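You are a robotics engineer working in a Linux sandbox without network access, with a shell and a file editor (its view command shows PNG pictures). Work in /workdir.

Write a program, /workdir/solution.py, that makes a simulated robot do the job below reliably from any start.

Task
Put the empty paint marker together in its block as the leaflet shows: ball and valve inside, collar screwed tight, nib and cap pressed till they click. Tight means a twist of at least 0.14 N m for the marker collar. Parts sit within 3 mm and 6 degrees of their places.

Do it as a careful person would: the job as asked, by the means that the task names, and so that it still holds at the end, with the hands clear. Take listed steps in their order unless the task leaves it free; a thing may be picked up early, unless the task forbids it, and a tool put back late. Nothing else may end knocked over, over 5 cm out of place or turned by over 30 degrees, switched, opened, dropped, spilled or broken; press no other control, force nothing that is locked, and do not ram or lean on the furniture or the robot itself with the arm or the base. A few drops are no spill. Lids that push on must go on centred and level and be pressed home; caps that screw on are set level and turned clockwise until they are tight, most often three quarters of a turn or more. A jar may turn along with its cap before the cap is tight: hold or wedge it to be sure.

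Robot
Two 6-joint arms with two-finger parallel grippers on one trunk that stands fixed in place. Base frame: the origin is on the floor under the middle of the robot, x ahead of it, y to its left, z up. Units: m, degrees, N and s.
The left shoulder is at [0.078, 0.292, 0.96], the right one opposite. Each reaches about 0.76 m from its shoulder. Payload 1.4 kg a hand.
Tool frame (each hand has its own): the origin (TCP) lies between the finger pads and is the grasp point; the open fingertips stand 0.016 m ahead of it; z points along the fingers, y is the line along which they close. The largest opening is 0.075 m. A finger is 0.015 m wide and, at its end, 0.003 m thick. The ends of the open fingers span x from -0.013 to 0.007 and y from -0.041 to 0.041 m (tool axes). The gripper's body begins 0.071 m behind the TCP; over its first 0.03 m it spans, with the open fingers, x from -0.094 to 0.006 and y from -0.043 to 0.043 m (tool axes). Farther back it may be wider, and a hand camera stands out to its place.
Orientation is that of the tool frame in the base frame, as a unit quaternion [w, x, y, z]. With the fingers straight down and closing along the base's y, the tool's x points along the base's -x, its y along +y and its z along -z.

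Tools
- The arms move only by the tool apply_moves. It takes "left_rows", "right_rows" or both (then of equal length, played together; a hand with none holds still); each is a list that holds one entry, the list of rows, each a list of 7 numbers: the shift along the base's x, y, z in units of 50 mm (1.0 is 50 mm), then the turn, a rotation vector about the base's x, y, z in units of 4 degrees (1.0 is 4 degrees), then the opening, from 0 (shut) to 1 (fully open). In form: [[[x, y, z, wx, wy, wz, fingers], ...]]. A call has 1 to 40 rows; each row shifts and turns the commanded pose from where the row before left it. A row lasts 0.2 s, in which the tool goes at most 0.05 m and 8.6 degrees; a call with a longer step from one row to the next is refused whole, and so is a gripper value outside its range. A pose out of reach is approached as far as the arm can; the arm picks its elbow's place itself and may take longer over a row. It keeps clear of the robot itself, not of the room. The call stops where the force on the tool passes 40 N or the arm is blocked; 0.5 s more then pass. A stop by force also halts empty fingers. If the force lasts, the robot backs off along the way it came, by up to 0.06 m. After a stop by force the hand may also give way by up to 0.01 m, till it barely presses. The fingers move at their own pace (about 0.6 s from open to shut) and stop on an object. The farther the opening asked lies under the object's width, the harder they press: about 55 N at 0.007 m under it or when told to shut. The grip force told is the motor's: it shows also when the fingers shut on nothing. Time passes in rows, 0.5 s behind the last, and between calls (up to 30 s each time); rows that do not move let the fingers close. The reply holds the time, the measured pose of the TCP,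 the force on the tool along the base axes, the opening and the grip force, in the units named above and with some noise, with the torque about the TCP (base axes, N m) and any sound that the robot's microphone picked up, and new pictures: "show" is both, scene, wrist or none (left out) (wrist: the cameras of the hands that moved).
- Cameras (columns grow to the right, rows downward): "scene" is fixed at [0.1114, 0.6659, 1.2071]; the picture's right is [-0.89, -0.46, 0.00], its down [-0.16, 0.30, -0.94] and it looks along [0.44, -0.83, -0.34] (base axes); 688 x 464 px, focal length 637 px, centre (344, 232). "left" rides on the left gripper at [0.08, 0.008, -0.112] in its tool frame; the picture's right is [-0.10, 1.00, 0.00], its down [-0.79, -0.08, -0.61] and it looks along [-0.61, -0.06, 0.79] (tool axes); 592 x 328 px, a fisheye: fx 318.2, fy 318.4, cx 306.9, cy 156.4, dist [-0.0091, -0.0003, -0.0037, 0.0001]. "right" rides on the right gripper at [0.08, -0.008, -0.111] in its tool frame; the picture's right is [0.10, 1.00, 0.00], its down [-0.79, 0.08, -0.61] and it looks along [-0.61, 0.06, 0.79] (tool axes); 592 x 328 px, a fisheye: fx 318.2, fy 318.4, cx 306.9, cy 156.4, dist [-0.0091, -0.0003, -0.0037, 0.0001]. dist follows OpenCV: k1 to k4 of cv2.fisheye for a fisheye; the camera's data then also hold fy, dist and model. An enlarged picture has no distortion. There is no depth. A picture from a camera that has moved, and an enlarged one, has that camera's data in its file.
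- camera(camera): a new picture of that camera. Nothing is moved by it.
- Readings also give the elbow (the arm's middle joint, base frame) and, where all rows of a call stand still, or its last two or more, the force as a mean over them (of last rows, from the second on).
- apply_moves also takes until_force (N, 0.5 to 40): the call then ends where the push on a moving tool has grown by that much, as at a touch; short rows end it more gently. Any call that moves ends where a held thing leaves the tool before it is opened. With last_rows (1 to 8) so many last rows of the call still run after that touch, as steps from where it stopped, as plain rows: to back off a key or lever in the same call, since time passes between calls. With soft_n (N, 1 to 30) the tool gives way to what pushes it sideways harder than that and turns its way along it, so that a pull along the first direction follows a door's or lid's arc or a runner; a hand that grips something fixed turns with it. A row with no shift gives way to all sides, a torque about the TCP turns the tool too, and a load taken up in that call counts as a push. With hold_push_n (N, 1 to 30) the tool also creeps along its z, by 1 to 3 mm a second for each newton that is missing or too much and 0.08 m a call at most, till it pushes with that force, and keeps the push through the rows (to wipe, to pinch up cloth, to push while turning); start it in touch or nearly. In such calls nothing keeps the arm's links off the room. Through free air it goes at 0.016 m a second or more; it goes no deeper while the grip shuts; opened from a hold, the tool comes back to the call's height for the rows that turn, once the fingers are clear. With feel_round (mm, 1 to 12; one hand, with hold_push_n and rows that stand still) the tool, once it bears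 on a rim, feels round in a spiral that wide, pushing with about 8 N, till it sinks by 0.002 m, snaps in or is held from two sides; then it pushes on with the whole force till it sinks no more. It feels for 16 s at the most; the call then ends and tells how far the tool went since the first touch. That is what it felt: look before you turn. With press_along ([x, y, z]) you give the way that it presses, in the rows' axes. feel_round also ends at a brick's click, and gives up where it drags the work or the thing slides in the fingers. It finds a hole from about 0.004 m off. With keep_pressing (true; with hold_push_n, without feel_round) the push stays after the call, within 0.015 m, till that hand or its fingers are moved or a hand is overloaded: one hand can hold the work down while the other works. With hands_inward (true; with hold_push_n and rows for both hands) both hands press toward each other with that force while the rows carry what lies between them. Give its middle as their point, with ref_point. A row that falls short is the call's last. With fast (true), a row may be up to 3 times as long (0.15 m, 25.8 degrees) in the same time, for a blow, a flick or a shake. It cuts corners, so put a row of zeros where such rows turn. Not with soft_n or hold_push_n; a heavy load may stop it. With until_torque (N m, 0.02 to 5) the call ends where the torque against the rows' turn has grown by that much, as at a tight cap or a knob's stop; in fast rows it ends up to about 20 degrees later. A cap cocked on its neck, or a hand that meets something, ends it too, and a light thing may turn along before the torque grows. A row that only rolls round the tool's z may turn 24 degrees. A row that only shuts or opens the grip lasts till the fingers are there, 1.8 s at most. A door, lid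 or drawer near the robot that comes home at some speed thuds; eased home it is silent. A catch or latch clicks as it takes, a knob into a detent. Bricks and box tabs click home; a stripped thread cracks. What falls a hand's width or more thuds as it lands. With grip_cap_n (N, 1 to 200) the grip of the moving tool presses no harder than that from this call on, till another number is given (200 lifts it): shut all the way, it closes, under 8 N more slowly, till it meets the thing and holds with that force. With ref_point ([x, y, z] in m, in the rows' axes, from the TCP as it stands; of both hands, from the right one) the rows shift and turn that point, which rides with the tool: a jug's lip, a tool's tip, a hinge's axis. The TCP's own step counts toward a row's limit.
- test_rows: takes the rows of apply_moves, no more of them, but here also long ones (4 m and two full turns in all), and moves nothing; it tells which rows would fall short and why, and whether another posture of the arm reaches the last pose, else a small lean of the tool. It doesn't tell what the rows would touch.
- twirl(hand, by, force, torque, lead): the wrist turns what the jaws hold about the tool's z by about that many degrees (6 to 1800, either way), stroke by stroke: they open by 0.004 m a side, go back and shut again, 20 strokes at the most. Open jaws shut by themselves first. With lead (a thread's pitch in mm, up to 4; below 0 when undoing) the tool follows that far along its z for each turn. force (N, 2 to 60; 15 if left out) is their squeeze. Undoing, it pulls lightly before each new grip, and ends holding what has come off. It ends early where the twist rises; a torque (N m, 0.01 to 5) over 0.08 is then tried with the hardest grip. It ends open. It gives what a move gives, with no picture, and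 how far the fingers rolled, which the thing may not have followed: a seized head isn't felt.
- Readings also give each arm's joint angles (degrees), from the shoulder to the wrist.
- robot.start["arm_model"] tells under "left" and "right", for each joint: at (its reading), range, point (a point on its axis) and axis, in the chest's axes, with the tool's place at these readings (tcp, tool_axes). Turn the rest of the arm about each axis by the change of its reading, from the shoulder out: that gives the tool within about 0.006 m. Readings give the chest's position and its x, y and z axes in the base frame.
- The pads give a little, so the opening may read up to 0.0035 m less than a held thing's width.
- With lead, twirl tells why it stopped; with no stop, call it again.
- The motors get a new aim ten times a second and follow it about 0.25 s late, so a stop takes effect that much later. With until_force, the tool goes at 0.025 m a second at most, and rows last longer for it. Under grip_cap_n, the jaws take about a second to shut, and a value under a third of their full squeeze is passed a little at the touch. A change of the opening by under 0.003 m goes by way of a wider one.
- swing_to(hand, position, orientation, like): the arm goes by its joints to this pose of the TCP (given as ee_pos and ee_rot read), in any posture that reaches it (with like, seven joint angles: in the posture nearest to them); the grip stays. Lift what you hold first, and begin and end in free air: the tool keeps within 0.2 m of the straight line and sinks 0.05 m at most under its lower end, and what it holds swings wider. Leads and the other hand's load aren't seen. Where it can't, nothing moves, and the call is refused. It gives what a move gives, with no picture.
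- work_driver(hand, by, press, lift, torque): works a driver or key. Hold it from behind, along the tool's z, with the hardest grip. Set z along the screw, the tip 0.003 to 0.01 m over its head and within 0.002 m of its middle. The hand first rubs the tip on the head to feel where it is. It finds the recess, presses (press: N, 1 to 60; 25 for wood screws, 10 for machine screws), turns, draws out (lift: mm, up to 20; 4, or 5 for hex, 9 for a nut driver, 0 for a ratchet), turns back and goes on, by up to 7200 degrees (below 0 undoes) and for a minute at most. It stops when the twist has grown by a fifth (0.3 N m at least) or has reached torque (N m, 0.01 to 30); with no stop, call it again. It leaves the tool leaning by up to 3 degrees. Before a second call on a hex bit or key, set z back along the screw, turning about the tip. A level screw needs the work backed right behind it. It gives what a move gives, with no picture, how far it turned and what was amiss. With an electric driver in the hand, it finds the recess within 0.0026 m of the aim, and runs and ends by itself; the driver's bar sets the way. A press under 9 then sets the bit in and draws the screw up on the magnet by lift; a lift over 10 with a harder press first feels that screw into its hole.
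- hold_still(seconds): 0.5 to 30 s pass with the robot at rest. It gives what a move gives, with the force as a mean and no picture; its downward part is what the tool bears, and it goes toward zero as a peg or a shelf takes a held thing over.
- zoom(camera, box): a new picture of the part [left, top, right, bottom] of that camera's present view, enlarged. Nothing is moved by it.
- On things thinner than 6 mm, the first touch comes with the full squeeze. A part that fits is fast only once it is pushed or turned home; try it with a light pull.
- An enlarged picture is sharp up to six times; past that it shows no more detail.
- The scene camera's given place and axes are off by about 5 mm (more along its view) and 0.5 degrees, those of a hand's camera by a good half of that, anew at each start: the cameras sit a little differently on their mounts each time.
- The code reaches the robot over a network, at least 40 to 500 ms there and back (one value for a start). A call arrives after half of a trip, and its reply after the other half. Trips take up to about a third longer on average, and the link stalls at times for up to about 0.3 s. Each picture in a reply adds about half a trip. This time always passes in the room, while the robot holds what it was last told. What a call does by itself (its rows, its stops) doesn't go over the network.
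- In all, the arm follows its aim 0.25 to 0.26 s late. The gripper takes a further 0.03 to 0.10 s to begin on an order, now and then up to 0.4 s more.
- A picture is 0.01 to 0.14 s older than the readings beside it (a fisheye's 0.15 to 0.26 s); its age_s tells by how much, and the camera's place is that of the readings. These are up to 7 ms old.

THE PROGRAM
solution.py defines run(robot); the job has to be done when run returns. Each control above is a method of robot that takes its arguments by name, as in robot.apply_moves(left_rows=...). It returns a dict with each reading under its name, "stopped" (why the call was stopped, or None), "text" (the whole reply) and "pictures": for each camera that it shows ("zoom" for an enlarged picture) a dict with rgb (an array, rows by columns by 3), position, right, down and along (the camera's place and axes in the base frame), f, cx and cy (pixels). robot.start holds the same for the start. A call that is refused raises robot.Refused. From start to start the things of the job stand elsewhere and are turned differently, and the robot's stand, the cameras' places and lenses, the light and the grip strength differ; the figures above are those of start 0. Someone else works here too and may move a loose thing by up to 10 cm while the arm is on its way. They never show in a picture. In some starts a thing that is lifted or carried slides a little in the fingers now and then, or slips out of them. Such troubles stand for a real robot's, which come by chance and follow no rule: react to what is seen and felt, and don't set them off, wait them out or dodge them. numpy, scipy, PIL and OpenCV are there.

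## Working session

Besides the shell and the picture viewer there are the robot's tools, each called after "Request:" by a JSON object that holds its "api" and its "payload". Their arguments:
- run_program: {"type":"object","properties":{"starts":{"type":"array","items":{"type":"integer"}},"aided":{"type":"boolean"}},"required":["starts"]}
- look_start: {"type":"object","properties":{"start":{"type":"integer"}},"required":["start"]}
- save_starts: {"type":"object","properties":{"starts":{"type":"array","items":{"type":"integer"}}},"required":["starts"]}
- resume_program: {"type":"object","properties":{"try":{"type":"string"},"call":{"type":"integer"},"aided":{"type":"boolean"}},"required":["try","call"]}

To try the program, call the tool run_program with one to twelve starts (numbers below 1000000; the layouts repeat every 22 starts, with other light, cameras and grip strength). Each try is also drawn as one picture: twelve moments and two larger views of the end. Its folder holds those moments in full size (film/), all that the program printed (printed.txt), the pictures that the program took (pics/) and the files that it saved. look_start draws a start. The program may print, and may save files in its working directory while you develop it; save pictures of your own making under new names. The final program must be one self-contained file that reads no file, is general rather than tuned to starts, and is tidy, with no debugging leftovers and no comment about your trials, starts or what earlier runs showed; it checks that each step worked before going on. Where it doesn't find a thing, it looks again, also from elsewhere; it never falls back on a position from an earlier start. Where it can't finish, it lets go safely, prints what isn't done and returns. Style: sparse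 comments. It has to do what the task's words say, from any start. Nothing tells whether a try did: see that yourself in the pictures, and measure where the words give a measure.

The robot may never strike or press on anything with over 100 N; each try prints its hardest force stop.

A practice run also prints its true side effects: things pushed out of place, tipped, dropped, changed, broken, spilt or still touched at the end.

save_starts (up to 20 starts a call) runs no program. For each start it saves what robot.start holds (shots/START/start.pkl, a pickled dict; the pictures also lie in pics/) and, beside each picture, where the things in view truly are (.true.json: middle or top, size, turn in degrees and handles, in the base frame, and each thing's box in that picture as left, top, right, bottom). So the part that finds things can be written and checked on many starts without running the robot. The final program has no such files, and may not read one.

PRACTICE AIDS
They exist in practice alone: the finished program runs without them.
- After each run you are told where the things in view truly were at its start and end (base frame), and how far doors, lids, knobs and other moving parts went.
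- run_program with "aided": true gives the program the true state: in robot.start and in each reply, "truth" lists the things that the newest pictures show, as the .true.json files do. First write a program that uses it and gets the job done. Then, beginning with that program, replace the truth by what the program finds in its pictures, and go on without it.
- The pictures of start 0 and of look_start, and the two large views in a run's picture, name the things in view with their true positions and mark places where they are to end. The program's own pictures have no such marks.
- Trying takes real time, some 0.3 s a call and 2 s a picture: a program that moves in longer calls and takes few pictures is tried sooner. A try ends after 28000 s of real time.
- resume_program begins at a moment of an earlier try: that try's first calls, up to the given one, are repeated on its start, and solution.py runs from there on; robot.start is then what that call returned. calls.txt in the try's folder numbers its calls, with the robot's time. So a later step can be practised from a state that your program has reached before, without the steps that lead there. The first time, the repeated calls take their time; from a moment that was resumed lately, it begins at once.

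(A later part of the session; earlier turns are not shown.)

```bash
cd /workdir && cat dev/parts.py dev/shapes.py
```

```text
# ---------------------------------------------------------------- finding the loose parts

Sighting = collections.namedtuple('Sighting', 'score support part pose')
PALE, DARK, ORANGE, KNOWN = range(4)
TINT = {BALL: PALE, VALVE: PALE, COLLAR: DARK, NIB: PALE, CAP: ORANGE}
RAYS = circle(1.0, 0.0, 24)[:, :2]


def ramp(x, low, high):
    return np.clip((x - low) / (high - low), 0, 1)


def tints(view, board, others):
    """Per pixel: whether something pale, dark or orange is before the wood or table, and whether that is known."""
    log = np.log(view.soft + 12)
    tone = np.dstack([log[..., 0] - log[..., 1], log[..., 1] - log[..., 2], log.mean(-1)])
    covered = view.mask([(s, view.pose @ T) for s, T, _ in view.screens] + others + [(RING, board)])
    outline = cv2.blur(view.mask([(BOARD, board)]), (5, 5))
    known = (cv2.dilate(covered, np.ones((9, 9))) == 0) & (np.abs(outline - 0.5) > 0.49)
    known[[0, -1]] = known[:, [0, -1]] = False
    wood = known & (outline > 0.5)
    table = known & ~wood & (view.mask([(AROUND, board)]) > 0)
    usual = np.float32([0.18, 0.29, 0.27])
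    if table.sum() > 8000:
        tone -= np.median(tone[table][::7], 0)
    elif wood.sum() > 8000:
        tone -= np.median(tone[wood][::7], 0) - usual
    else:
        return np.zeros(known.shape + (4,), np.float32)
    red, yellow, light = cv2.split(tone)
    grain = np.median((red + yellow)[wood][::7]) if wood.sum() > 8000 else usual[:2].sum()
    plain = np.float32(table & (np.abs(red) + np.abs(yellow) < 0.05) & (np.abs(light) < 0.3))
    lighter = light - cv2.blur(light * plain, (71, 71)) / (cv2.blur(plain, (71, 71)) + 0.02)
    odd = np.where(wood, ramp(grain - red - yellow, 0.06, 0.15),
                   np.maximum(ramp(red + yellow, 0.07, 0.14) * ramp(lighter, -0.45, -0.2), ramp(lighter, 0.06, 0.16)))
    orange = ramp(red, 0.4, 0.6)
    sunk = cv2.morphologyEx(light, cv2.MORPH_BLACKHAT, np.ones((int(0.06 * view.scale(board[:3, 3])) | 1,) * 2))
    dark = ramp(np.minimum(sunk, -lighter), 0.2, 0.65) * ramp(red + yellow, 0.3, 0.2)
    dark = np.maximum(dark, ramp(-light, 0.6, 0.9)) * (1 - orange)
    large = cv2.morphologyEx(orange, cv2.MORPH_OPEN, np.ones((int(0.009 * view.scale(board[:3, 3])) + 1,) * 2))
    pale = np.maximum(odd, orange) * (1 - large) * (1 - dark)
    return np.float32(np.dstack([pale, dark, orange, known]) * known[..., None])


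def remoteness(points):
    return np.maximum(np.abs(points[..., :2]) - [0.26, 0.14], 0).max(-1)


def floor_at(points):
    """The height of the board or table under points given in the board's frame."""
    return np.where((np.abs(points[..., :2]) < [0.2005, 0.0655]).all(-1), 0.0, -0.018)


@functools.lru_cache(maxsize=None)
def stances(part):
    """The ways in which a part can rest, its middle over the origin: (how unlikely, its poses for each yaw)."""
    if part is BALL:
        return [(0.0, np.eye(4)[None])]
    lying = rot([0, part.lean, 0])
    ways = [(0.0, np.eye(3), 180 if part is NIB else 1), (0.0, lying, 360)]
    ways += [(0.02, lying @ rot(math.pi / 2 * UP), 360)] * (part is NIB)
    ways += [(0.1, rot([0, math.pi, 0]), 1)] * (part in (COLLAR, CAP))
    out = []
    for odds, R, span in ways:
        T = frame(R, np.r_[-R[:2] @ part.middle, -(part.shape.points @ R[2]).min()])
        out.append((odds, np.array([level(0, 0, 0, yaw * DEG) @ T for yaw in range(0, span, 10)])))
    return out


def contrast(views, part, poses, shifts):
    """For each pose and shift: the part's tint inside its outline, less that just outside."""
    total = 0
    for view in views:
        middle = poses[:, :3, :3] @ part.middle + poses[:, :3, 3]
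        centre = view.project(middle)[:, None]
        uv = view.project(part.shape.points @ poses[:, :3, :3].transpose(0, 2, 1) + poses[:, None, :3, 3]) - centre
        rim = ((uv @ RAYS.T).max(1)[:, None] / np.maximum(RAYS @ RAYS.T, 1e-6)).min(-1)
        radii = np.stack([0.3 * rim, 0.7 * rim, rim + 0.002 * view.scale(middle[0]) + 1], 1)
        probes = (centre[:, None] + radii[..., None] * RAYS).reshape(-1, 2)
        moves = view.project(middle[0] + shifts) - centre[0]
        seen = view.sample(view.tints, probes + moves[:, None])[..., [TINT[part], KNOWN]]
        total += seen.reshape(len(shifts), len(poses), 3, len(RAYS), 2).mean(3)
    share = total[..., 0] / (total[..., 1] + 0.1)
    return (share @ [0.4, 0.6, -1]).T


def likeness(views, part, poses, shifts):
    """For each pose and shift: the share of the part's edges that have an edge of the picture near them."""
    total, middle = 0, apply(poses[0], part.middle)
    for view in views:
        k = 1.5 / MM / view.scale(middle)
        corner = view.project(middle) * k - 90
        patch = cv2.warpAffine(view.soft, np.c_[np.eye(2) * k, -corner], (180, 180), borderMode=cv2.BORDER_REPLICATE)
        gy, gx = np.gradient(np.log(cv2.GaussianBlur(patch, (0, 0), 0.6) + 45), axis=(0, 1))
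        power = [((gx * x + gy * y) ** 2).mean(-1) for x, y in RAYS[:12]]
        edges = [(p / (power[0] + power[6] + 0.025 ** 2)) ** 6 for p in power]
        edges = np.array([cv2.GaussianBlur(cv2.dilate(edge, np.ones((5, 5))), (0, 0), 0.8) for edge in edges])
        moves = view.project(middle + shifts) - view.project(middle)
        rows = []
        for T in poses:
            _, uv, normals, _ = view.outline(part.shape, T, (), 3.5 / k)
            j, i = np.clip(np.rint((uv + moves[:, None]) * k - corner), 0, 179).astype(int).transpose(2, 0, 1)
            rows.append(edges[np.abs(normals @ RAYS[:12].T).argmax(1), i, j].sum(1) / (len(uv) + 3))
        total += np.array(rows)
    return total / len(views)


def blobs(views, board, tint, count):
    """The spots on the bench at which most views show something small with that tint."""
    grid = lattice(0.45, 0.003).reshape(301, 301, 3)
    grid[..., 2] = floor_at(grid) + 0.007
    total = np.zeros((301, 301, 2), np.float32)
    for view in views:
        uv = view.project(apply(board, grid))
        total += view.sample(view.tints, uv)[..., [tint, KNOWN]] * view.inside(uv)[..., None]
    plan = cv2.GaussianBlur(total[..., 0] / (total[..., 1] + 0.15 * total[..., 1].max() + 1e-6), (0, 0), 1.2)
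    plan = cv2.morphologyEx(plan, cv2.MORPH_TOPHAT, np.ones((25, 25)))
    plan = cv2.GaussianBlur(plan, (0, 0), 0.5 if tint == PALE else 2.5)
    plan /= np.float32(1 + 6 * remoteness(grid))
    peaks = np.argwhere((plan >= cv2.dilate(plan, np.ones((11, 11)))) & (plan > 0.2))
    return [grid[i, j] * [1, 1, 0] for i, j in sorted(peaks, key=lambda p: -plan[tuple(p)])[:count]]


def best_views(views, point, bodies, count):
    spots = point + BEADS * 0.008
    shares = [view.sees(spots, bodies).mean() for view in views]
    ranked = sorted(zip(shares, views), key=lambda pair: -pair[0] ** 2 * pair[1].scale(point))
    return [view for share, view in ranked if share > 0.4][:count]


def agreement(views, shape, T, bodies):
    """How well a body's edges lie on the pictures, each of which may be a little off."""
    fits = [refine([view], shape, T, [0.0003] * 3 + [0.003] * 3, (0.0012,), bodies, 5.0)[1] for view in views]
    return float(sum(fit.support @ fit.counts for fit in fits) / (sum(fit.counts[0] for fit in fits) + 3))


def rest_fit(views, part, T, bodies, reaches=(0.004, 0.0012), step=5.0):
    """Slides and turns a resting part till its edges lie on the pictures."""
    for reach in reaches:
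        pivot = frame(None, part.middle)

        def place(x, middle=T @ pivot):
            return nudge(middle, x) @ inv(pivot)
        turns = [0.03, 0.03, 0.15] if abs(T[2, 2]) < 0.9 else [0.003, 0.003, 0.15 if part is NIB else 1e-4]
        terms = [(view, part.shape, place) for view in views]
        fit = fit_edges(terms, [0.003, 0.003, 0.0001] + turns, reach, bodies, step=step)
        T = place(fit.x)
    return T, agreement(views, part.shape, T, bodies)


def sightings(views, board, bodies, part, spot):
    """What speaks for each way in which the part could rest near a spot of the board's frame, the best first."""
    spots = spot + lattice(0.006 if part is BALL else 0.015, 0.0015 if part is BALL else 0.0025)
    spots[:, 2] = floor_at(spots)
    spots = apply(board, spots)
    middle = spots[len(spots) // 2]
    views = best_views(views, middle + 0.012 * UP, bodies, 7)
    guesses, found = [], []
    for odds, poses in stances(part) if views else ():
        scores = contrast(views, part, shifted(poses, middle), spots - middle)
        if scores.max() > 0.15:
            scores += 1.5 * likeness(views[:3], part, shifted(poses, middle), spots - middle)
            first = scores.max(1).argmax()
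            for k in {first, (first + 18) % len(poses)}:
                guesses.append((scores[k].max(), odds, shifted(poses[k], spots[scores[k].argmax()])))
    for score, odds, T in guesses:
        if score > 0.75 * max(g[0] for g in guesses):
            T, support = rest_fit(views[:5], part, T, bodies)
            score = contrast(views, part, T[None], np.zeros((1, 3)))[0, 0] + support
            found.append(Sighting(score - odds, support, part, T))
    return sorted(found, key=lambda s: -s.score)


def detect(views, board, bodies, parts, misses=()):
    """The likeliest pose of each part, no two in one place. Misses: (part, point) where a close look found none."""
    def middle(s):
        return apply(s.pose, s.part.middle)

    def worth(s):
        missed = sum(part is s.part and math.dist(point, middle(s)) < 0.015 for part, point in misses)
        return s.score - 2 * remoteness(apply(inv(board), middle(s))) - 0.25 * missed

    for view in views:
        view.tints = tints(view, board, [b for b in bodies if b[0] is not BOARD])
    spots = {tint: blobs(views, board, tint, 3 if tint == ORANGE else 8) for tint in {TINT[part] for part in parts}}
    seen = [s for part in parts for spot in spots[TINT[part]] for s in sightings(views, board, bodies, part, spot)]
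    trace('sightings', seen)
    chosen = {}
    for s in sorted(seen, key=worth, reverse=True):
        apart = all(math.dist(middle(s), middle(other)) > 0.014 for other in chosen.values())
        if s.part not in chosen and worth(s) > 0.6 and apart:
            chosen[s.part] = s
    trace('note', 'detected', [(p.name, round(worth(s), 2), middle(s) * 1000, round(s.pose[2, 2])) for p, s in chosen.items()])
    return {part: s.pose for part, s in chosen.items()}


# ---------------------------------------------------------------- models of the things and of the robot

def board_shape():
    """The board with the barrel's block and the three small holders, the origin on its top."""
    shape = Shape().box((-200, -65, -18), (200, 65, 0)).oblong(0, 0, 0, 400, 130)
    shape.box((-26, -26, 0), (26, 26, 36)).oblong(0, 0, 36, 51.9, 51.9)
    shape.box((-100, -32, 0), (-70, -8, 12)).oblong(-85, -20, 12, 29.9, 23.9).oblong(-85, -20, 12, 16.3, 11.3)
    shape.box((-174, 1, 0), (-146, 29, 8)).oblong(-160, 15, 8, 27.9, 27.9).ring(7.7, 8, -160, 15)
    shape.solid(np.vstack([circle(8, z, 12, 85, -20) for z in (0, 1.4)])).ring(8.15, 1.4, 85, -20)
    for x, y in itertools.product((-26, 26), repeat=2):
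        shape.path((x, y, 2), (x, y, 35))
    return shape


BOARD = board_shape()
RING = Shape().solid(np.vstack([circle(8.5, z, 12, 85, -20) for z in (0, 1.4)]))
AROUND = Shape().box((-320, -190, -19), (320, 190, -18))
BARREL = (Shape().lathe((13, 36), (13, 46), (13, 81.9), (13, 89), rings=(1, 2))
          .lathe((9.6, 89), (9.6, 104), rings=(1,)))
STAND = (Shape().box((-60, -450, 800), (175, 450, 870))
         .solid(np.vstack([circle(35, z, 8, -20) for z in (870, 1380)])))
FINGER = ((16, -6, 2), (-9, -29, 6.5), (-36, -57, 18), (-51, -97, 24), (-68, -97, 24))


@functools.lru_cache(maxsize=None)
def hand_shape(opening):
    """The hand in its tool frame, at an opening in mm."""
    shape = Shape().box((-94, -43, -86), (6, 43, -66))
    shape.solid(np.vstack([circle(30, z, 10, -44) for z in (-86, -200)]))
    for side in (-1, 1):
        for levels in zip(FINGER, FINGER[1:]):
            shape.solid([(x, side * (opening / 2 + y), z)
                         for z, heel, thick in levels for x in (6, heel) for y in (0, thick)])
    return shape


def finger_edges(opening):
    """The fingers' outline as the hand's own camera sees it, at an opening in mm."""
    shape = Shape()
    edges = (((6, 2.94, 14), (5.8, 6.76, -7)), ((6.2, 7.45, -12), (6, 20.5, -43)), ((-9, -0.4, 12), (-42.7, 1.5, -26)),
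             ((4, 0, 16), (-4, 0, 16)))
    for side, edge in itertools.product((-1, 1), edges[:4 if opening > 20 else 2]):
        shape.path(*[(x, side * (opening / 2 + y), z) for x, y, z in edge])
    return shape


def leaflet_shape():
    """The stand in the frame of its printed face, with the sheet's edges and rules."""
    foot = np.array([(x, y, z) for x in (-210, 210) for y, z in ((-3, -5.2), (148.5, 257.2), (154, 255), (196, -5.2))])
    shape = Shape().solid(foot @ LEAN[:3, :3]).oblong(0, 148.5, 0, 420, 297).ring(45, 0, *DISC[:2] / MM)
    for x in (-101, 0, 101):
        shape.path((x, 9, 0), (x, 268, 0))
    return shape.path((-202, 138, 0), (202, 138, 0))


LEAN = frame(rot([60 * DEG, 0, 0]), (0, 0, 0.0052))
DISC = np.array([0.152, 0.064, 0.0])
LEAFLET = leaflet_shape()
BEADS = unit([p for p in itertools.product((-1, 0, 1), repeat=3) if np.abs(p).sum() in (1, 3)]) * 1.1


class Part:
    """A loose part: origin in its foot, z up as it sits in the marker. Figures in mm and degrees.

    waist: where it is pinched; lean: its tilt when it lies; entry, seat: the height of its foot on its base as it
    enters and when home; depth: how far it is let down before the fingers open; rest: how high it may then stand;
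    leeway: how far off centre it may be aimed; hover: how high it waits over its entry.
    """

    def __init__(self, name, shape, waist, lean, entry, seat, depth, rest, leeway, hover=12, base=None):
        self.name, self.shape, self.base, self.lean = name, shape, base, lean * DEG
        self.length = shape.points[:, 2].max()
        self.middle = self.length / 2 * UP
        self.waist, self.entry, self.seat, self.hover = waist * MM, entry * MM, seat * MM, hover * MM
        self.depth, self.rest, self.leeway = depth * MM, rest * MM, leeway * MM


BALL = Part('ball', Shape().sphere(5.5), waist=5.5, lean=0, entry=106.5, seat=2, depth=0, rest=0, leeway=2)
VALVE = Part('valve', Shape().lathe((4.8, 0), (7.1, 4), (7.1, 22), rings=(0, 1)).lathe((9.6, 22), (9.6, 24))
             .lathe((6, 24), (6, 33), rings=(1,)).lathe((3.5, 33), (3.5, 34.5)),
             waist=23, lean=82, entry=104, seat=82, depth=12, rest=2, leeway=1.2)
COLLAR = Part('collar', Shape().lathe((13.1, 0), (13.5, 1), (13.5, 19), (13, 20.1), rings=(0, 2, 3)).ring(10.4, 0)
              .lathe((11.3, 20.1), (10.87, 45)),
              waist=33, lean=95, entry=106, seat=91, depth=8, rest=11.5, leeway=1.2)
NIB = Part('nib', Shape().solid([(i * x, j * y, z)
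                                 for x, y, z in ((6, 3.5, 0), (7.5, 5, 1.5), (7.5, 5, 31), (7.5, 3.6, 34))
                                 for i in (-1, 1) for j in (-1, 1)], creases=True),
           waist=29.5, lean=90, entry=45, seat=29.2, depth=11, rest=8, leeway=0.8, base=COLLAR)
CAP = Part('cap', Shape().lathe((13.8, 0), (13.72, 45.5), (12.6, 48)).ring(11.8, 0),
           waist=33, lean=90, entry=45, seat=20, depth=20, rest=8, leeway=0.8, hover=28, base=COLLAR)
PARTS = BALL, VALVE, COLLAR, NIB, CAP
SLOT = Shape().oblong(0, 0, 45, 15.8, 10.8)
```

```bash
cd /workdir && sed -n 1,270p dev/job.py
```

```text
# ---------------------------------------------------------------- measuring at the marker

def askew(T):
    return T[2, 2] < math.cos(8 * DEG)


class Gauge:
    def __init__(self, bench):
        self.bench, self.tight = bench, False

    def watch(self, eyes, height):
        """Pictures of the marker at that height, each fitted to the barrel, whose lean is brought up to date."""
        bench, views = self.bench, []
        for eye in eyes:
            known = bench.look(eye).known if eye else bench.scene_known
            views.append(bench.look(eye, apply(bench.barrel, height * UP), 0.055))
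            views[-1].known |= known
        rigid = [(BARREL, np.eye(4))] + [(COLLAR.shape, frame(None, COLLAR.seat * UP))] * self.tight
        others = bench.bodies() + [(arm.load[0].shape, arm.pose() @ arm.load[1]) for arm in bench.arms if arm.load]
        placed = [view for view in views if view.known]
        start, play = bench.board, [0.0002, 0.0002, 1e-5]
        if not placed:
            start, play = shifted(start, gap(start, bench.barrel)[:3] * [1, 1, 0]), [0.002, 0.002, 1e-5]
        terms = [(view, shape, lambda x, T=T: nudge(start, x) @ T) for view in placed or views for shape, T in rigid]
        fit = fit_edges(terms, play + [0.008, 0.008, 1e-4], 0.005, others, 3)
        bench.barrel = nudge(start, fit.x)
        trace('note', 'watch', fit.x * 1000, fit.support, [v.known for v in views])
        for view in views:
            terms = [(view, shape, lambda x, T=T: shifted(bench.barrel, x) @ T) for shape, T in rigid]
            doubt = 0.0004 if view.known else 0.0015
            fit = fit_edges(terms, [doubt] * 3, 3.75 * doubt, others)
            view.pose = shifted(view.pose, -fit.x)
            trace('note', 'unplaced', mean_support(fit), fit.counts, fit.x * 1000) if not view.known else 0
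            view.known |= mean_support(fit) > 0.65 and fit.counts.sum() > 80 if placed else mean_support(fit) > 0.45
        return [view for view in views if view.known] or views

    def best_fit(self, views, part, starts, prior, least):
        """The part's pose from the first start that fits well, else from the best. None if none fits."""
        best, bodies = (0.0, None), self.bench.bodies()
        for i, start in enumerate([starts[0], *starts]):
            reaches = (0.005, 0.002, 0.001) if i else (0.0015, 0.001)
            T, fit = refine(views, part.shape, start, prior, reaches, bodies, 3.0 if part is BALL else 7.0)
            best = max(best, (mean_support(fit), T, fit), key=lambda b: b[0])
            if i and best[0] > 0.65:
                break
        trace('fitted', part.name, views, part.shape, starts[0], best[1], best[2]) if best[0] else 0
        return best[1] if best[0] > least else None

    def held(self, arm):
        """Measures how a part sits in the fingers over the marker."""
        part, hold = arm.load
        eyes, tips = (arm, arm.mate, None), (0, 10, -10, 22, -22)
        prior = [0.003] * 3 + [0.1, 0.1, 0.1 if part is NIB else 1e-4]
        if part is BALL:
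            eyes, tips, prior = [arm], [0], [0.0003, 0.0003, 0.001] + [1e-4] * 3
        views = self.watch(eyes, (arm.pose() @ hold)[2, 3] - self.bench.barrel[2, 3] + part.length / 4)
        if not views[0].known:
            raise Trouble('the marker is not seen in its place')
        pads = arm.pose() @ frame(None, TIPS)
        starts = [nudge(pads, np.r_[-sag * UP, tip * DEG * pads[:3, 1]]) @ frame(None, -np.array(TIPS)) @ hold
                  for sag in (0, 0.004, -0.004) for tip in tips]
        T = self.best_fit(views, part, starts, prior, 0.42)
        if T is None:
            raise Trouble(f'the {part.name} is not seen in the fingers')
        arm.load = part, inv(arm.pose()) @ T

    def seated(self, part, eyes, heights, least=0.42):
        """How far above its seat a part sits in the marker, looked for at these heights. None if it is not there."""
        bench = self.bench
        seat = inv(bench.barrel) @ bench.base(part) @ frame(None, part.seat * UP)
        views = self.watch(eyes, seat[2, 3] + heights[0] + 0.02)
        starts = [bench.barrel @ shifted(seat, height * UP) for height in heights]
        starts += [bench.base(part) @ frame(rot(axis), (part.entry - 0.004) * UP) for axis in circle(17 * DEG, 0, 8)]
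        T = self.best_fit(views, part, starts, [0.0003, 0.0003, 0.003, 0.02, 0.02, 1e-4], least)
        if T is None:
            return None
        bench.fitted[part] = inv(bench.barrel) @ T
        trace('note', 'seated', part.name, (bench.fitted[part][2, 3] - seat[2, 3]) * 1000, bench.fitted[part][:2, 2:].ravel() * 1000)
        return bench.fitted[part][2, 3] - seat[2, 3]

    def follow_collar(self, arm, turned):
        """Follows the marker by its collar as the turning hand sees it. Returns how far the collar has yet to sink."""
        bench = self.bench
        before = bench.barrel @ bench.fitted[COLLAR]
        view = bench.picture(arm, apply(before, COLLAR.middle), 0.055)
        starts = [shifted(before, d) for d in (np.zeros(3), *BEADS * 0.005)]
        T = self.best_fit([view], COLLAR, starts, [0.003, 0.003, 0.001 if turned else 0.003, 0.01, 0.01, 1e-4], 0.5)
        if T is None or askew(T):
            raise Trouble('the collar is not seen upright by the turning hand')
        height = bench.fitted[COLLAR][2, 3] + turned * gap(before, T)[2]
        bench.fitted[COLLAR] = frame(None, height * UP)
        bench.barrel = T @ frame(None, -height * UP)
        trace('note', 'followed', (height - COLLAR.seat) * 1000, gap(bench.board, T) * 1000)
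        return height - COLLAR.seat

    def face(self, height, distance, pitch):
        """Yields the hands that can look at the marker like that, the nearer first, each once it is there."""
        bench = self.bench
        spot = apply(bench.barrel, height * UP)
        for arm in sorted(bench.arms, key=lambda a: math.dist(a.kin.point[0], spot)):
            bench.park(arm.mate)
            if bench.go_look(arm, spot, distance, pitch * DEG, None, bench.bodies([BOARD, BARREL, *bench.fitted])):
                yield arm

    def onlookers(self):
        return [*itertools.islice(self.face(0.11, 0.24, 55), 1), None]

    def ball(self, arm):
        """Tells whether the ball is seen at the bottom of the barrel."""
        bench = self.bench
        seat = shifted(bench.barrel, BALL.seat * UP)
        bench.look(arm)
        view = bench.look(arm, seat[:3, 3], 0.035)
        fits = [refine([view], BALL.shape, shifted(seat, d), [0.002] * 3 + [1e-4] * 3, (0.003, 0.001), step=4.0)[1]
                for d in lattice(0.004, 0.004)]
        trace('note', 'peek', max(map(mean_support, fits)))
        return max(map(mean_support, fits)) > 0.5

    def slot(self, arm):
        """Finds how the collar's slot is turned. Tells whether it was seen."""
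        bench = self.bench
        self.watch([arm], 0.11)
        view = bench.picture(arm, apply(bench.base(NIB), NIB.entry * UP), 0.025)
        disc = np.vstack([circle(r, 45, 72) for r in np.arange(5, 10.1, 0.5)]) * MM
        tone = view.sample(view.soft, view.project(apply(bench.base(NIB), disc)))
        odd = np.minimum(np.abs(np.log((tone + 4) / (np.median(tone[-72:], 0) + 4))).mean(1), 0.4)
        score, yaw = max((np.corrcoef(odd, (np.abs(disc @ rot(yaw * UP))[:, :2] < [0.0079, 0.0054]).all(1))[0, 1], yaw)
                         for yaw in np.arange(0, 180, 2) * DEG)
        T = bench.base(NIB) @ level(0, 0, 0, yaw)
        T = refine([view], SLOT, T, [0.0003] * 3 + [1e-3, 1e-3, 0.1], (0.001,), step=4.0)[0]
        trace('note', 'slot', score, bearing(T[:3, 0]) / DEG)
        if score > 0.6:
            bench.fitted[COLLAR] = level(0, 0, COLLAR.seat, bearing((inv(bench.barrel) @ T)[:3, 0]))
        return score > 0.6


# ---------------------------------------------------------------- the job

class Job:
    def __init__(self, robot):
        self.robot, self.bench = robot, Bench(robot)
        self.scout, self.planner, self.gauge = Scout(self.bench), Planner(self.bench), Gauge(self.bench)
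        self.origin, self.handled = None, set()

    def heard(self, sound):
        return any(sound in arm.heard for arm in self.bench.arms)

    def recheck(self, arm, part):
        bench = self.bench
        bench.look(arm)
        view = bench.look(arm, apply(bench.places[part], part.middle), 0.042)
        if view.sees(apply(bench.places[part], part.shape.points), bench.bodies([part, BOARD])).mean() < 0.3:
            return
        T, support = rest_fit([view], part, bench.places[part], bench.bodies())
        trace('fitted', 'recheck', [view], part.shape, bench.places[part], T, Fit(0, 0, support, 0))
        if support < 0.42:
            raise Trouble(f'the {part.name} is no longer where it was')
        bench.places[part] = T

    def pick(self, part, grasp):
        bench, arm = self.bench, grasp.arm
        trace('note', 'pick', part.name, arm.name, grasp.hold[2], grasp[2:])
        bench.park(arm.mate)
        bench.go(arm, shifted(bench.places[part] @ grasp.hold, grasp.away), grasp.gape)
        self.recheck(arm, part)
        arm.exit = grasp.gape, grasp.away
        arm.glide(shifted(bench.places[part] @ grasp.hold, 0.25 * grasp.away))
        self.recheck(arm, part)
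        T = bench.places[part] @ grasp.hold
        arm.glide(T, 0.003, free=False)
        arm.settle(T, (0, 0, 0.012), 0.0008, 0.0008)
        arm.grip(0.0, 12)
        if not 0.7 * grasp.width - 0.001 < arm.opening < grasp.width + 0.005:
            raise Trouble(f'the fingers missed the {part.name}')
        arm.grip(0.0, 15 if part is BALL else 35)
        trace('note', 'gripped', part.name, arm.opening)
        self.handled.add(part)
        arm.heard = arm.mate.heard = ''
        perched, place = self.perched(part), bench.places.pop(part)
        self.origin = place, grasp
        arm.load = part, inv(arm.pose()) @ place
        if perched:
            # Set upright as it rises, it cannot wedge on the marker.
            arm.glide(nudge(place, np.r_[0.008 * UP, np.cross(place[:3, 2], UP)]) @ inv(arm.load[1]), 0.002)
        arm.glide(shifted(arm.pose(), 0.1 * grasp.away + 0.01 * UP), 0.004)
        arm.glide(shifted(T, grasp.away))
        arm.exit = None

    def set_down(self, place, grasp):
        bench, arm = self.bench, grasp.arm
        part, hold = arm.load
        T = place @ grasp.hold
        T = shifted(T, max(0.0, part.shape.lowest(place) - part.shape.lowest(T @ hold)) * UP)
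        if arm.exit:
            arm.glide(shifted(arm.pose(), arm.exit[1]))
            arm.exit = None
        bench.park(arm.mate)
        bench.go(arm, shifted(T, grasp.away))
        bench.look(arm)
        arm.exit = grasp.gape, grasp.away
        arm.glide(shifted(T, 0.1 * grasp.away + 0.008 * UP))
        arm.glide(shifted(T, -0.0005 * UP), 0.002, free=False)
        bench.places[part] = place
        arm.withdraw()

    def perched(self, part):
        return part in self.bench.places and self.bench.places[part][2, 3] > self.bench.board[2, 3] + 0.07

    def fetch(self, part):
        """Picks a part up so that it can be put in, by way of a better place if need be. Returns the arm."""
        bench, planner = self.bench, self.planner
        for patience in (7, 12, math.inf):
            perched = self.perched(part)
            T = bench.places[part] if perched else self.scout.locate(part)
            onward = planner.deliverable(part, T)
            cost, grasp = planner.choose(part, T, onward)
            trace('note', 'cost', cost)
            detour = cost > patience and not perched and planner.detour(part, T, onward)
            if not detour:
                break
            self.pick(part, detour[0])
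            self.set_down(*detour[1:])
        if grasp is None:
            raise Trouble(f'found no way to pick up the {part.name}')
        self.pick(part, grasp)
        return grasp.arm

    def bring(self, arm, part):
        """Carries a part over the marker and has the other hand watch. Returns the tool's pose by the part's height."""
        bench, watcher = self.bench, arm.mate
        room = bench.obstacles(arm, [BARREL, *bench.fitted], False)
        goal = self.planner.delivery(arm, part, inv(arm.load[1]), room)[1]
        if goal is None:
            raise Trouble(f'the {part.name} cannot be brought over the marker')
        goal = inv(bench.base(part)) @ goal

        def above(height, aside=(0, 0)):
            T = bench.base(part) @ shifted(goal, (*aside, height)) @ inv(arm.load[1])
            if arm.reach(T, 0.0) is None:
                raise Trouble(f'the {part.name} has turned too far in the fingers')
            return T
        bench.go(arm, above(part.hover + 0.018))
        if part is not BALL:
            spot = apply(bench.base(part), (part.entry - 0.02) * UP)
            own, ahead = bearing(spot - apply(arm.pose(), arm.mount[:3, 3])), bearing(spot - watcher.kin.point[0])
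            side = min((own + 90 * DEG, own - 90 * DEG), key=lambda a: abs(wrap(a - ahead)))
            hands = [(hand_shape(round(arm.opening / MM)), shifted(above(0), -drop * UP)) for drop in (0.01, 0.025)]
            bench.go_look(watcher, spot, 0.24, 60 * DEG, side, bench.bodies([BARREL, *bench.fitted]) + hands)
        return above

    def foot(self, arm):
        """Where the held part's foot is, from the place at which it enters."""
        part, hold = arm.load
        return (inv(self.bench.base(part)) @ arm.pose() @ hold)[:3, 3] - part.entry * UP

    def entered(self, arm, depth=0.0035):
        foot = self.foot(arm)
        return foot[2] < -depth and np.linalg.norm(foot[:2]) < 0.008

    def centre(self, arm, above, aside=(0, 0)):
        part, hold = arm.load
        arm.settle(above(0.0018, aside), hold[:3, 3], 0.6 * part.leeway, 1.2 * part.leeway, lambda: self.entered(arm))

    def aim(self, arm, above):
        """Keeps the held part just over its opening, till the cameras see it centred there."""
        part = arm.load[0]
        for tries in range(5):
            self.centre(arm, above)
```

```bash
cd /workdir && sed -n 270,520p dev/job.py; cat dev/main.py; cat dev/t26.py
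```

```text
            self.centre(arm, above)
            if self.entered(arm):
                return
            self.gauge.held(arm)
            trace('note', 'aimed', self.foot(arm) * 1000)
            if np.linalg.norm(self.foot(arm)[:2]) < part.leeway + 0.0004 * tries:
                return
        raise Trouble(f'the {part.name} could not be centred')

    def pass_nib(self, arm, above):
        """Brings the cap's mouth down past the tip of the nib."""
        tip = NIB.seat + NIB.length - CAP.entry
        for _ in range(5):
            arm.settle(above(tip + 0.004), arm.load[1][:3, 3], 0.001, 0.002)
            arm.nod(tip - 0.008 - self.foot(arm)[2])
            trace('note', 'pass', self.foot(arm) * 1000)
            if self.foot(arm)[2] < tip - 0.004:
                return
            arm.nod(tip + 0.006 - self.foot(arm)[2])
            self.gauge.held(arm)
        raise Trouble('the cap catches on the nib')

    def enter(self, arm, above):
        """Dips the held part, lifting it and trying a little aside wherever it catches, till it sinks in."""
        # The barrel gives way in its block, so the collar, which has the least play, is rubbed to and fro on the neck.
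        swings = (0, 0.005, -0.01, 0.01, -0.01, 0.005) if arm.load[0] is COLLAR else (0, 0)
        for dips in range(18):
            if dips % 3:
                self.centre(arm, above, 0.0003 * math.sqrt(dips - 1) * rot(2.4 * dips * UP)[:2, 0])
            else:
                self.aim(arm, above)
            for aside in swings:
                if not self.entered(arm):
                    arm.nod(-0.005 - self.foot(arm)[2], aside)
                    trace('note', 'swing', aside, self.foot(arm) * 1000)
            trace('note', 'dip', self.foot(arm) * 1000)
            if self.entered(arm):
                return
            arm.nod(0.0018 - self.foot(arm)[2])
        raise Trouble(f'the {arm.load[0].name} catches on the rim')

    def lower(self, arm, above):
        """Lets the part that has entered down in short steps, as far as it goes easily."""
        depth, heights = arm.load[0].depth, [1.0] * 3 + [self.foot(arm)[2]]
        while 0.001 - depth < heights[-1] < heights[-4] - 0.001:
            arm.glide(above(max(heights[-1] - 0.004, -depth - 0.001)), 0.001, free=False)
            heights.append(self.foot(arm)[2])
            trace('note', 'lower', self.foot(arm) * 1000)

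    def release(self, arm):
        """Lets a part go over the marker, where it counts as an obstacle till it has been looked for."""
        part, hold = arm.load
        self.bench.fitted[part] = inv(self.bench.barrel) @ arm.pose() @ hold
        arm.withdraw()

    def confirm(self, part, eyes):
        """Looks whether a part that has left the fingers is in the marker. One that sticks out is noted as loose."""
        bench, gauge = self.bench, self.gauge
        if part is BALL:
            inside = next(map(gauge.ball, gauge.face(0.008, 0.25, 0)), part in bench.fitted and self.heard('thud'))
            bench.fitted[part], height = frame(None, part.seat * UP), 0.0 if inside else None
        else:
            heights = [0.007 * (part is COLLAR), *np.arange(0, part.entry - part.seat + 0.003, 0.005)]
            height = gauge.seated(part, eyes or gauge.onlookers(), heights, 0.5)
        if height is not None or self.perched(part):
            bench.places.pop(part, None)
        if height is None:
            bench.fitted.pop(part, None)
        elif height > part.rest or askew(bench.fitted[part]):
            bench.places[part] = bench.barrel @ bench.fitted.pop(part)
        return part in bench.fitted

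    def put_in(self, part):
        gauge = self.gauge
        if part is NIB and not self.perched(part) and not any(map(gauge.slot, gauge.face(0.136, 0.21, 25))):
            raise Trouble('the slot in the collar is not seen')
        arm = self.fetch(part)
        above = self.bring(arm, part)
        arm.glide(above(part.hover), 0.004)
        gauge.held(arm)
        arm.exit = arm.opening + 0.012, 0.03 * UP
        if part is CAP:
            self.pass_nib(arm, above)
        arm.glide(above(0.003), 0.002)
        if part is BALL:
            self.aim(arm, above)
        else:
            self.enter(arm, above)
            self.lower(arm, above)
        self.release(arm)
        if not self.confirm(part, (arm, arm.mate, None)):
            raise Trouble(f'the {part.name} did not go in')

    def height(self, part, eyes, guesses):
        """How far above its seat a part in the marker is."""
        height = self.gauge.seated(part, eyes, guesses)
        if height is None:
            raise Trouble(f'the {part.name} is not seen in the marker')
        return height

    def hold_barrel(self, arm, grip):
        bench = self.bench
        back = -0.035 * (bench.barrel @ grip)[:3, 2]
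        bench.go(arm, shifted(bench.barrel @ grip, back), 0.042)
        arm.exit = 0.042, back
        for share in (0.4, 0):
            bench.look(arm)
            arm.glide(shifted(bench.barrel @ grip, share * back), 0.004)
        arm.settle(bench.barrel @ grip, TIPS, 0.0007, 0.003)
        arm.grip(0.0, 55)
        if abs(arm.opening - 0.025) > 0.005:
            raise Trouble('the fingers missed the barrel')

    @staticmethod
    def hold_collar(arm, force):
        arm.grip(0.0, force)
        trace('note', 'collar grip', arm.opening * 1000)
        if abs(arm.opening - 0.022) > 0.005:
            raise Trouble('the fingers missed the collar')

    def tighten(self, arm, arc, yaw, last, idle):
        """Turns on in short steps with a firm grip till the stroke ends. Tells whether the collar came tight."""
        self.hold_collar(arm, 42)
        twist = firm = 0.0
        while yaw > last + 2 * DEG:
            step = min((8 if twist < 0.1 else 3) * DEG, yaw - last)
            arm.sweep(arc(yaw, yaw - step, 4.1 * DEG), rest=False)
            yaw -= step
            twist = arm.torque[2] - np.interp(yaw, *np.transpose(idle or [(0, 0.1)]))
            firm = firm + step if twist > 0.17 else 0.0
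            trace('note', 'twist', twist, arm.mate.torque[2])
            if twist > 0.28 or firm > 20 * DEG:
                return True
        return False

    def screw(self):
        """Runs the collar down with a light grip, then tightens it by the measured twist."""
        bench, gauge = self.bench, self.gauge
        self.scout.review()
        holder, grip, turner, tilt, first, last = self.planner.twist()
        self.hold_barrel(holder, grip)

        def stance(yaw):
            return bench.barrel @ holding(TURN_AT, yaw, tilt, TIPS)

        def arc(a, b, step=7 * DEG):
            return [stance(yaw) for yaw in np.linspace(a, b, int(abs(b - a) / step) + 2)[1:]]
        bench.go(turner, shifted(stance(first), 0.03 * UP), TURN_GAPE)
        bench.look(turner)
        idle, tight, left = [], False, gauge.follow_collar(turner, False) / LEAD
        turner.exit = TURN_GAPE, 0.03 * UP
        turner.glide(stance(first))
        for _ in range(int(5 * 2 * math.pi / (first - last))):
            turner.settle(stance(first), TIPS, 0.001, 0.0025)
            if left < first - last + 50 * DEG:
                tight = self.tighten(turner, arc, first, last, idle)
            elif idle:
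                self.hold_collar(turner, 14)
                turner.sweep(arc(first, last), rest=False)
                left *= turner.torque[2] - idle[0][1] < 0.09
                trace('note', 'end', turner.torque[2])
            else:
                self.hold_collar(turner, 14)
                for end in np.arange(first, last + 0.01, -10 * DEG) - 10 * DEG:
                    turner.sweep(arc(end + 10 * DEG, end), rest=False)
                    idle.insert(0, (end, min(turner.torque[2], 0.12)))
                trace('note', 'idle', np.array(idle)[:, 1])
            turner.relax(TURN_GAPE)
            if tight:
                break
            turner.sweep(arc(last, first))
            left = min(left - (first - last), gauge.follow_collar(turner, True) / LEAD)
        turner.withdraw()
        holder.withdraw()
        self.scout.review()
        if self.height(COLLAR, gauge.onlookers(), [0.0, 0.004, 0.008]) > 0.0012 or not tight:
            raise Trouble('the collar has not run down its thread')
        bench.fitted[COLLAR], gauge.tight = frame(None, COLLAR.seat * UP), True

    def press(self, part):
        """Presses a part down, harder step by step, till it clicks."""
        bench = self.bench
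        if self.heard('snap'):
            return
        grasp = self.planner.pressing(part)
        if grasp is None:
            raise Trouble(f'found no way to press the {part.name}')
        arm = grasp.arm
        bench.park(*bench.arms)
        bench.go(arm, shifted(bench.barrel @ bench.fitted[part] @ grasp.hold, grasp.away), grasp.gape)
        self.height(part, [arm, None], [0.001, 0.006])
        T = bench.barrel @ bench.fitted[part]
        arm.exit = grasp.gape, grasp.away
        arm.glide(T @ grasp.hold, 0.004)
        arm.settle(T @ grasp.hold, PINCHES[0][0], 0.0008, 0.001)
        arm.grip(0.0, 200)
        q = arm.q + arm.lead(0)
        push = arm.effort(arm.q, T[:3, 3])
        for force in range(2, 25, 2):
            arm.send([q + push * force] * 3)
            trace('note', 'press', force)
            if self.heard('snap'):
                break
        arm.send([q + push * 2] * 2)
        arm.withdraw()
        self.height(part, [arm, None], [0.0, 0.005])
        if not self.heard('snap'):
            raise Trouble(f'the {part.name} did not click')

    def install(self, part):
        self.scout.review()
        if part not in self.handled or not self.confirm(part, None):
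            self.put_in(part)
        if part is COLLAR:
            self.screw()
        elif part.base:
            self.press(part)

    def recover(self):
        """Sets down what is held, unless it is in the marker already, lets go and brings both arms clear."""
        for arm in sorted(self.bench.arms, key=lambda a: -a.pose()[2, 3]):
            if arm.load:
                arm.grip(0.0)
                # The collar and the cap may have taken hold, and would then lift the barrel out.
                inside = self.entered(arm, -0.007) if arm.load[0] in (COLLAR, CAP) else self.entered(arm)
                if inside:
                    self.release(arm)
                elif arm.opening > 0.004:
                    self.set_down(*self.origin)
            arm.withdraw()
        self.bench.park(*self.bench.arms)

    def attempt(self, action):
        try:
            action()
        except (Trouble, self.robot.Refused, ValueError, cv2.error) as trouble:
            print(trouble)
            trace('trouble', trouble)
            return False
        return True

    def persist(self, action, tries=6):
        for _ in range(tries):
            if self.attempt(action):
                return True
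            any(self.attempt(self.recover) for _ in range(3))
        return False


def run(robot):
    job = Job(robot)
    steps = ['put the ball in', 'put the valve in', 'screw the collar on tight', 'press the nib in', 'press the cap on']
    for i, part in enumerate(PARTS):
        if not job.persist(functools.partial(job.install, part)):
            print('Not done:', ', '.join(steps[i:]))
            return
    print('The marker is put together.' if job.persist(job.recover) else 'Not done: bring the hands clear')
exec(open('/workdir/dev/t5.py').read()); exec(open('/workdir/dev/replay.py').read())
from mont import montage
t=Tape('044_start1005','2ins1'); J=t.job; b=J.bench; t.n=199; views=[]; wide=[]; part=COLLAR
mid=apply(b.places[part],part.middle)
for k in range(3):
    e=t.next(); e.opening=0.
    wide.append(b.look(e)); views.append(b.look(e,mid,.048)); views[-1].tints=tints(views[-1],b.board,b.bodies([BOARD,*b.places]))
f=sightings(views,b.board,b.bodies([part]),part,apply(inv(b.board),mid))
print([(s.score,s.support) for s in f],[agreement([v],part.shape,f[0].pose,b.bodies()) for v in views])
ims=[draw(wide[0],[(BOARD,b.board)])]+[draw(v,[(part.shape,f[0].pose),(BOARD,b.board)]) for v in views]+[draw(wide[2],[(BOARD,b.board)])]+[np.uint8(255*v.tints[...,[1,0,3]]*[1,1,.4]) for v in views]
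montage([cv2.resize(np.ascontiguousarray(i[::-1,::-1]),(400,400),interpolation=cv2.INTER_AREA) for i in ims],4,'/workdir/dev/m1.png',1,['']*8)
```

```bash
cd /workdir && cat dev/replay.py | head -80; cat dev/t5.py | head -40; cat dev/find.py
```

```text
import json,re
class Tape:
    """Feeds the recorded pictures and joint readings of a run to a restored job."""
    def __init__(s,d,ck):
        s.d='/workdir/runs/'+d; s.calls=[l.split()[-1] for l in open(s.d+'/calls.txt') if l[0].isdigit()]
        P=sorted(glob.glob(s.d+'/pics/*.png'),key=lambda f:int(f.split('/')[-1].split('_')[0]))
        k=[i for i,c in enumerate(s.calls) if c in('zoom','camera')]; s.pic=dict(zip(k,P[len(P)-len(k):]))
        s.sent=dict(zip([i for i,c in enumerate(s.calls) if c=='apply_moves'],pickle.load(open(s.d+'/sent.pkl','rb'))))
        s.job=restore(f'{s.d}/ck_{ck}.pkl',s); s.arms={a.name:a for a in s.job.bench.arms}
        s.end=min([int(l.split()[2]) for l in open(s.d+'/log.txt') if l.startswith('CHECKP') and int(l.split()[2])>s.n]+[len(s.calls)])
    def next(s):
        while s.n<s.end and s.n not in s.pic:
            if s.n in s.sent: s.arms[s.sent[s.n][0]].q=s.sent[s.n][1]; s.moved=s.arms[s.sent[s.n][0]]
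            s.n+=1
        if s.n>=s.end: return 'end'
        j=json.load(open(s.pic[s.n][:-3]+'json'))
        for a in s.arms.values():
            if math.dist(apply(a.kin.fk(a.q),a.mount[:3,3]),j['position'])<.03: return a
    def zoom(s,camera,box):
        s.next(); f=s.pic[s.n]; s.n+=1; j=json.load(open(f[:-3]+'json')); j['rgb']=cv2.imread(f)[...,::-1].copy()
        j.setdefault('f',j.get('focal_px',j.get('fx'))); return dict(pictures=dict(zoom=j))
import sys,os;sys.path.insert(0,'/workdir/dev'); os.makedirs('/tmp/w',exist_ok=True); os.chdir('/tmp/w')
import dv;globals().update(dv.load(*os.environ.get('LIB','kin vis shapes find parts arm bench survey plan job dbg').split()))
dv.say=print
def survey(s):
    b,views,seen=restore(glob.glob(f'/workdir/runs/02[45]_start{s}/ck_survey.pkl')[0],None)
    for v in views: v.soft=cv2.GaussianBlur(v.rgb.astype(np.float32),(0,0),0.8)
    B=(seen.get('board') or seen['barrel'])[0]; W=b.board@inv(level(*B['centre'][:2],.758,B['yaw']*DEG)); tr={}
    for p in PARTS:
        if p.name in seen:
            t=seen[p.name][-1]; tr[p]=dict(c=apply(W,t['centre']),tilt=t['tilt'],yaw=t['yaw']*DEG+bearing(W[:,0]),moved=t['centre']!=seen[p.name][0]['centre'])
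    return b,views,tr
def close(s):
    b,out,seen=restore(glob.glob(f'/workdir/runs/026_start{s}/ck_close.pkl')[0],None)
    for v in sum(out.values(),[]): v.soft=cv2.GaussianBlur(v.rgb.astype(np.float32),(0,0),0.8); v.tints=tints(v,b.board,b.bodies([BOARD,*PARTS]))
    B=(seen.get('board') or seen['barrel'])[0]; W=b.board@inv(level(*B['centre'][:2],.758,B['yaw']*DEG)); tr={}
    for p in PARTS:
        if p.name in seen:
            t=seen[p.name][-1]; tr[p]=dict(c=apply(W,t['centre']),tilt=t['tilt'],yaw=t['yaw']*DEG+bearing(W[:,0]),raw=t)
    return b,out,tr


# ---------------------------------------------------------------- finding the board and the leaflet

def hues(view):
    """Redness, yellowness and brightness of each pixel, against the grey that fills most of a picture."""
    log = np.log(view.soft + 12)
    red, yellow = log[..., 0] - log[..., 1], log[..., 1] - log[..., 2]
    bright = view.soft.mean(-1)
    grey = (np.abs(red) + np.abs(yellow) < 0.22) & (bright > 50)
    if grey.mean() > 0.03:
        red, yellow = red - np.median(red[grey]), yellow - np.median(yellow[grey])
    return red, yellow, bright


def lattice(half, step):
    steps = np.arange(-half, half + step / 2, step)
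    return np.array([(x, y, 0) for x in steps for y in steps])


def refine(views, shape, T, prior, reaches, others=(), step=7.0):
    for reach in reaches:
        fit = fit_edges([(v, shape, functools.partial(nudge, T)) for v in views], prior, reach, others, step=step)
        T = nudge(T, fit.x)
    return T, fit


def mean_support(fit):
    return float(fit.support @ fit.counts / (fit.counts.sum() + 10))


def locate_board(view, heights, expected=None):
    """The board's pose as this view has it, and how well its edges agree."""
    red, yellow, bright = hues(view)
    wood = (red > 0.1) & (yellow > 0.22) & (red < yellow)
    vote = np.float32(wood) - np.float32((yellow < 0.15) & (bright > 55))
    cell, half = 0.006, 42
    grid = np.dstack(np.meshgrid(np.arange(0, 1.0, cell), np.arange(-0.65, 0.65, cell), [0.0], indexing='ij'))
    stamp = np.dstack(np.meshgrid(*[np.arange(-half, half + 1) * cell] * 2, [0.0], indexing='ij'))
    stamps = []
    for yaw in np.arange(0, 180, 3) * DEG:
        out = (np.abs(stamp @ rot(yaw * UP))[..., :2] - [0.205, 0.07]).max(-1)
        stamps.append((yaw, np.float32(out < 0) - np.float32((out > 0) & (out < 0.04))))
    guesses = []
    for z in heights:
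        uv = view.project(grid + (z - 0.009) * UP)
        plan = view.sample(vote, uv) * view.inside(uv)
        matches = [(cv2.minMaxLoc(cv2.matchTemplate(plan, s, cv2.TM_CCORR))[1::2], yaw) for yaw, s in stamps]
        (score, (j, i)), yaw = max(matches)
        guesses.append((score, *grid[i + half, j + half, :2], z, yaw))
    best = None, 0.0
    for _, x, y, z, yaw in sorted(guesses)[-3:]:
        for turn, slide in itertools.product((0, math.pi), (0, -0.02, 0.02)):
            if expected is not None and math.cos(yaw + turn - expected) < 0.9:
                continue
            T = level(x, y, z, yaw + turn) @ frame(None, (slide, 0, 0))
            T, fit = refine([view], BOARD, T, [0.02] * 3 + [0.04] * 3, (0.02, 0.008), [(BARREL, T)])
            if mean_support(fit) > best[1] and fit.counts[0] > 40:
                best = T, mean_support(fit)
    return best


def locate_leaflet(view, table, others):
    """The leaflet's pose, found from the orange disc on it, and how well its edges agree."""
    red, yellow, bright = hues(view)
    free = 1 - view.mask([(s, view.pose @ T) for s, T, _ in view.screens] + others)
    orange = np.float32((red > 0.4) & (red > yellow))
    paper = np.float32(bright * (np.abs(yellow) < 0.12)) / 255
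    maps = np.dstack([(orange - 0.5) * free, paper * free, free])
    across = np.linspace(-0.2, 0.2, 21)
    probes = (np.vstack([circle(r, 0, 12) for r in (0.02, 0.038)]) + DISC, circle(0.056, 0) + DISC,
              np.array([(x, y, 0) for x in across for y in (0.015, 0.04, 0.135, 0.2)]),
              np.array([(x, y, 0) for x in across for y in (-0.015, -0.035)]))
    _, _, stats, middles = cv2.connectedComponentsWithStats(np.uint8(orange))
    guesses = []
    for i in 1 + np.argsort(-stats[1:, cv2.CC_STAT_AREA])[:3]:
        ray = view.pose[:3, :3] @ np.r_[(middles[i] - view.centre) / view.f, 1]
        disc = view.pose[:3, 3] + ray * (table + apply(LEAN, DISC)[2] - view.pose[2, 3]) / min(ray[2], -0.05)
        discs = disc + lattice(0.06, 0.01)
        for yaw in np.arange(0, 360, 4) * DEG:
            R = rot(yaw * UP) @ LEAN[:3, :3]
            if R[:, 2] @ ray < 0:
                inner, outer, on, off = (view.sample(maps, view.project(discs[:, None] + (p - DISC) @ R.T)).mean(1)
                                         for p in probes)
                score = inner[:, 0] - outer[:, 0] + on[:, 1] / (on[:, 2] + 0.05) - off[:, 1] / (off[:, 2] + 0.05)
                guesses.append((score.max(), yaw, frame(R, discs[score.argmax()] - R @ DISC)))
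    best = None, 0.0
    for _, _, T in sorted(guesses, key=lambda g: -g[0])[:14]:
        T, fit = refine([view], LEAFLET, T, [0.02, 0.02, 0.001, 0.003, 0.003, 0.08], (0.02, 0.008), others)
        if mean_support(fit) > best[1] and fit.counts[0] > 60:
            best = T, mean_support(fit)
    return best
```

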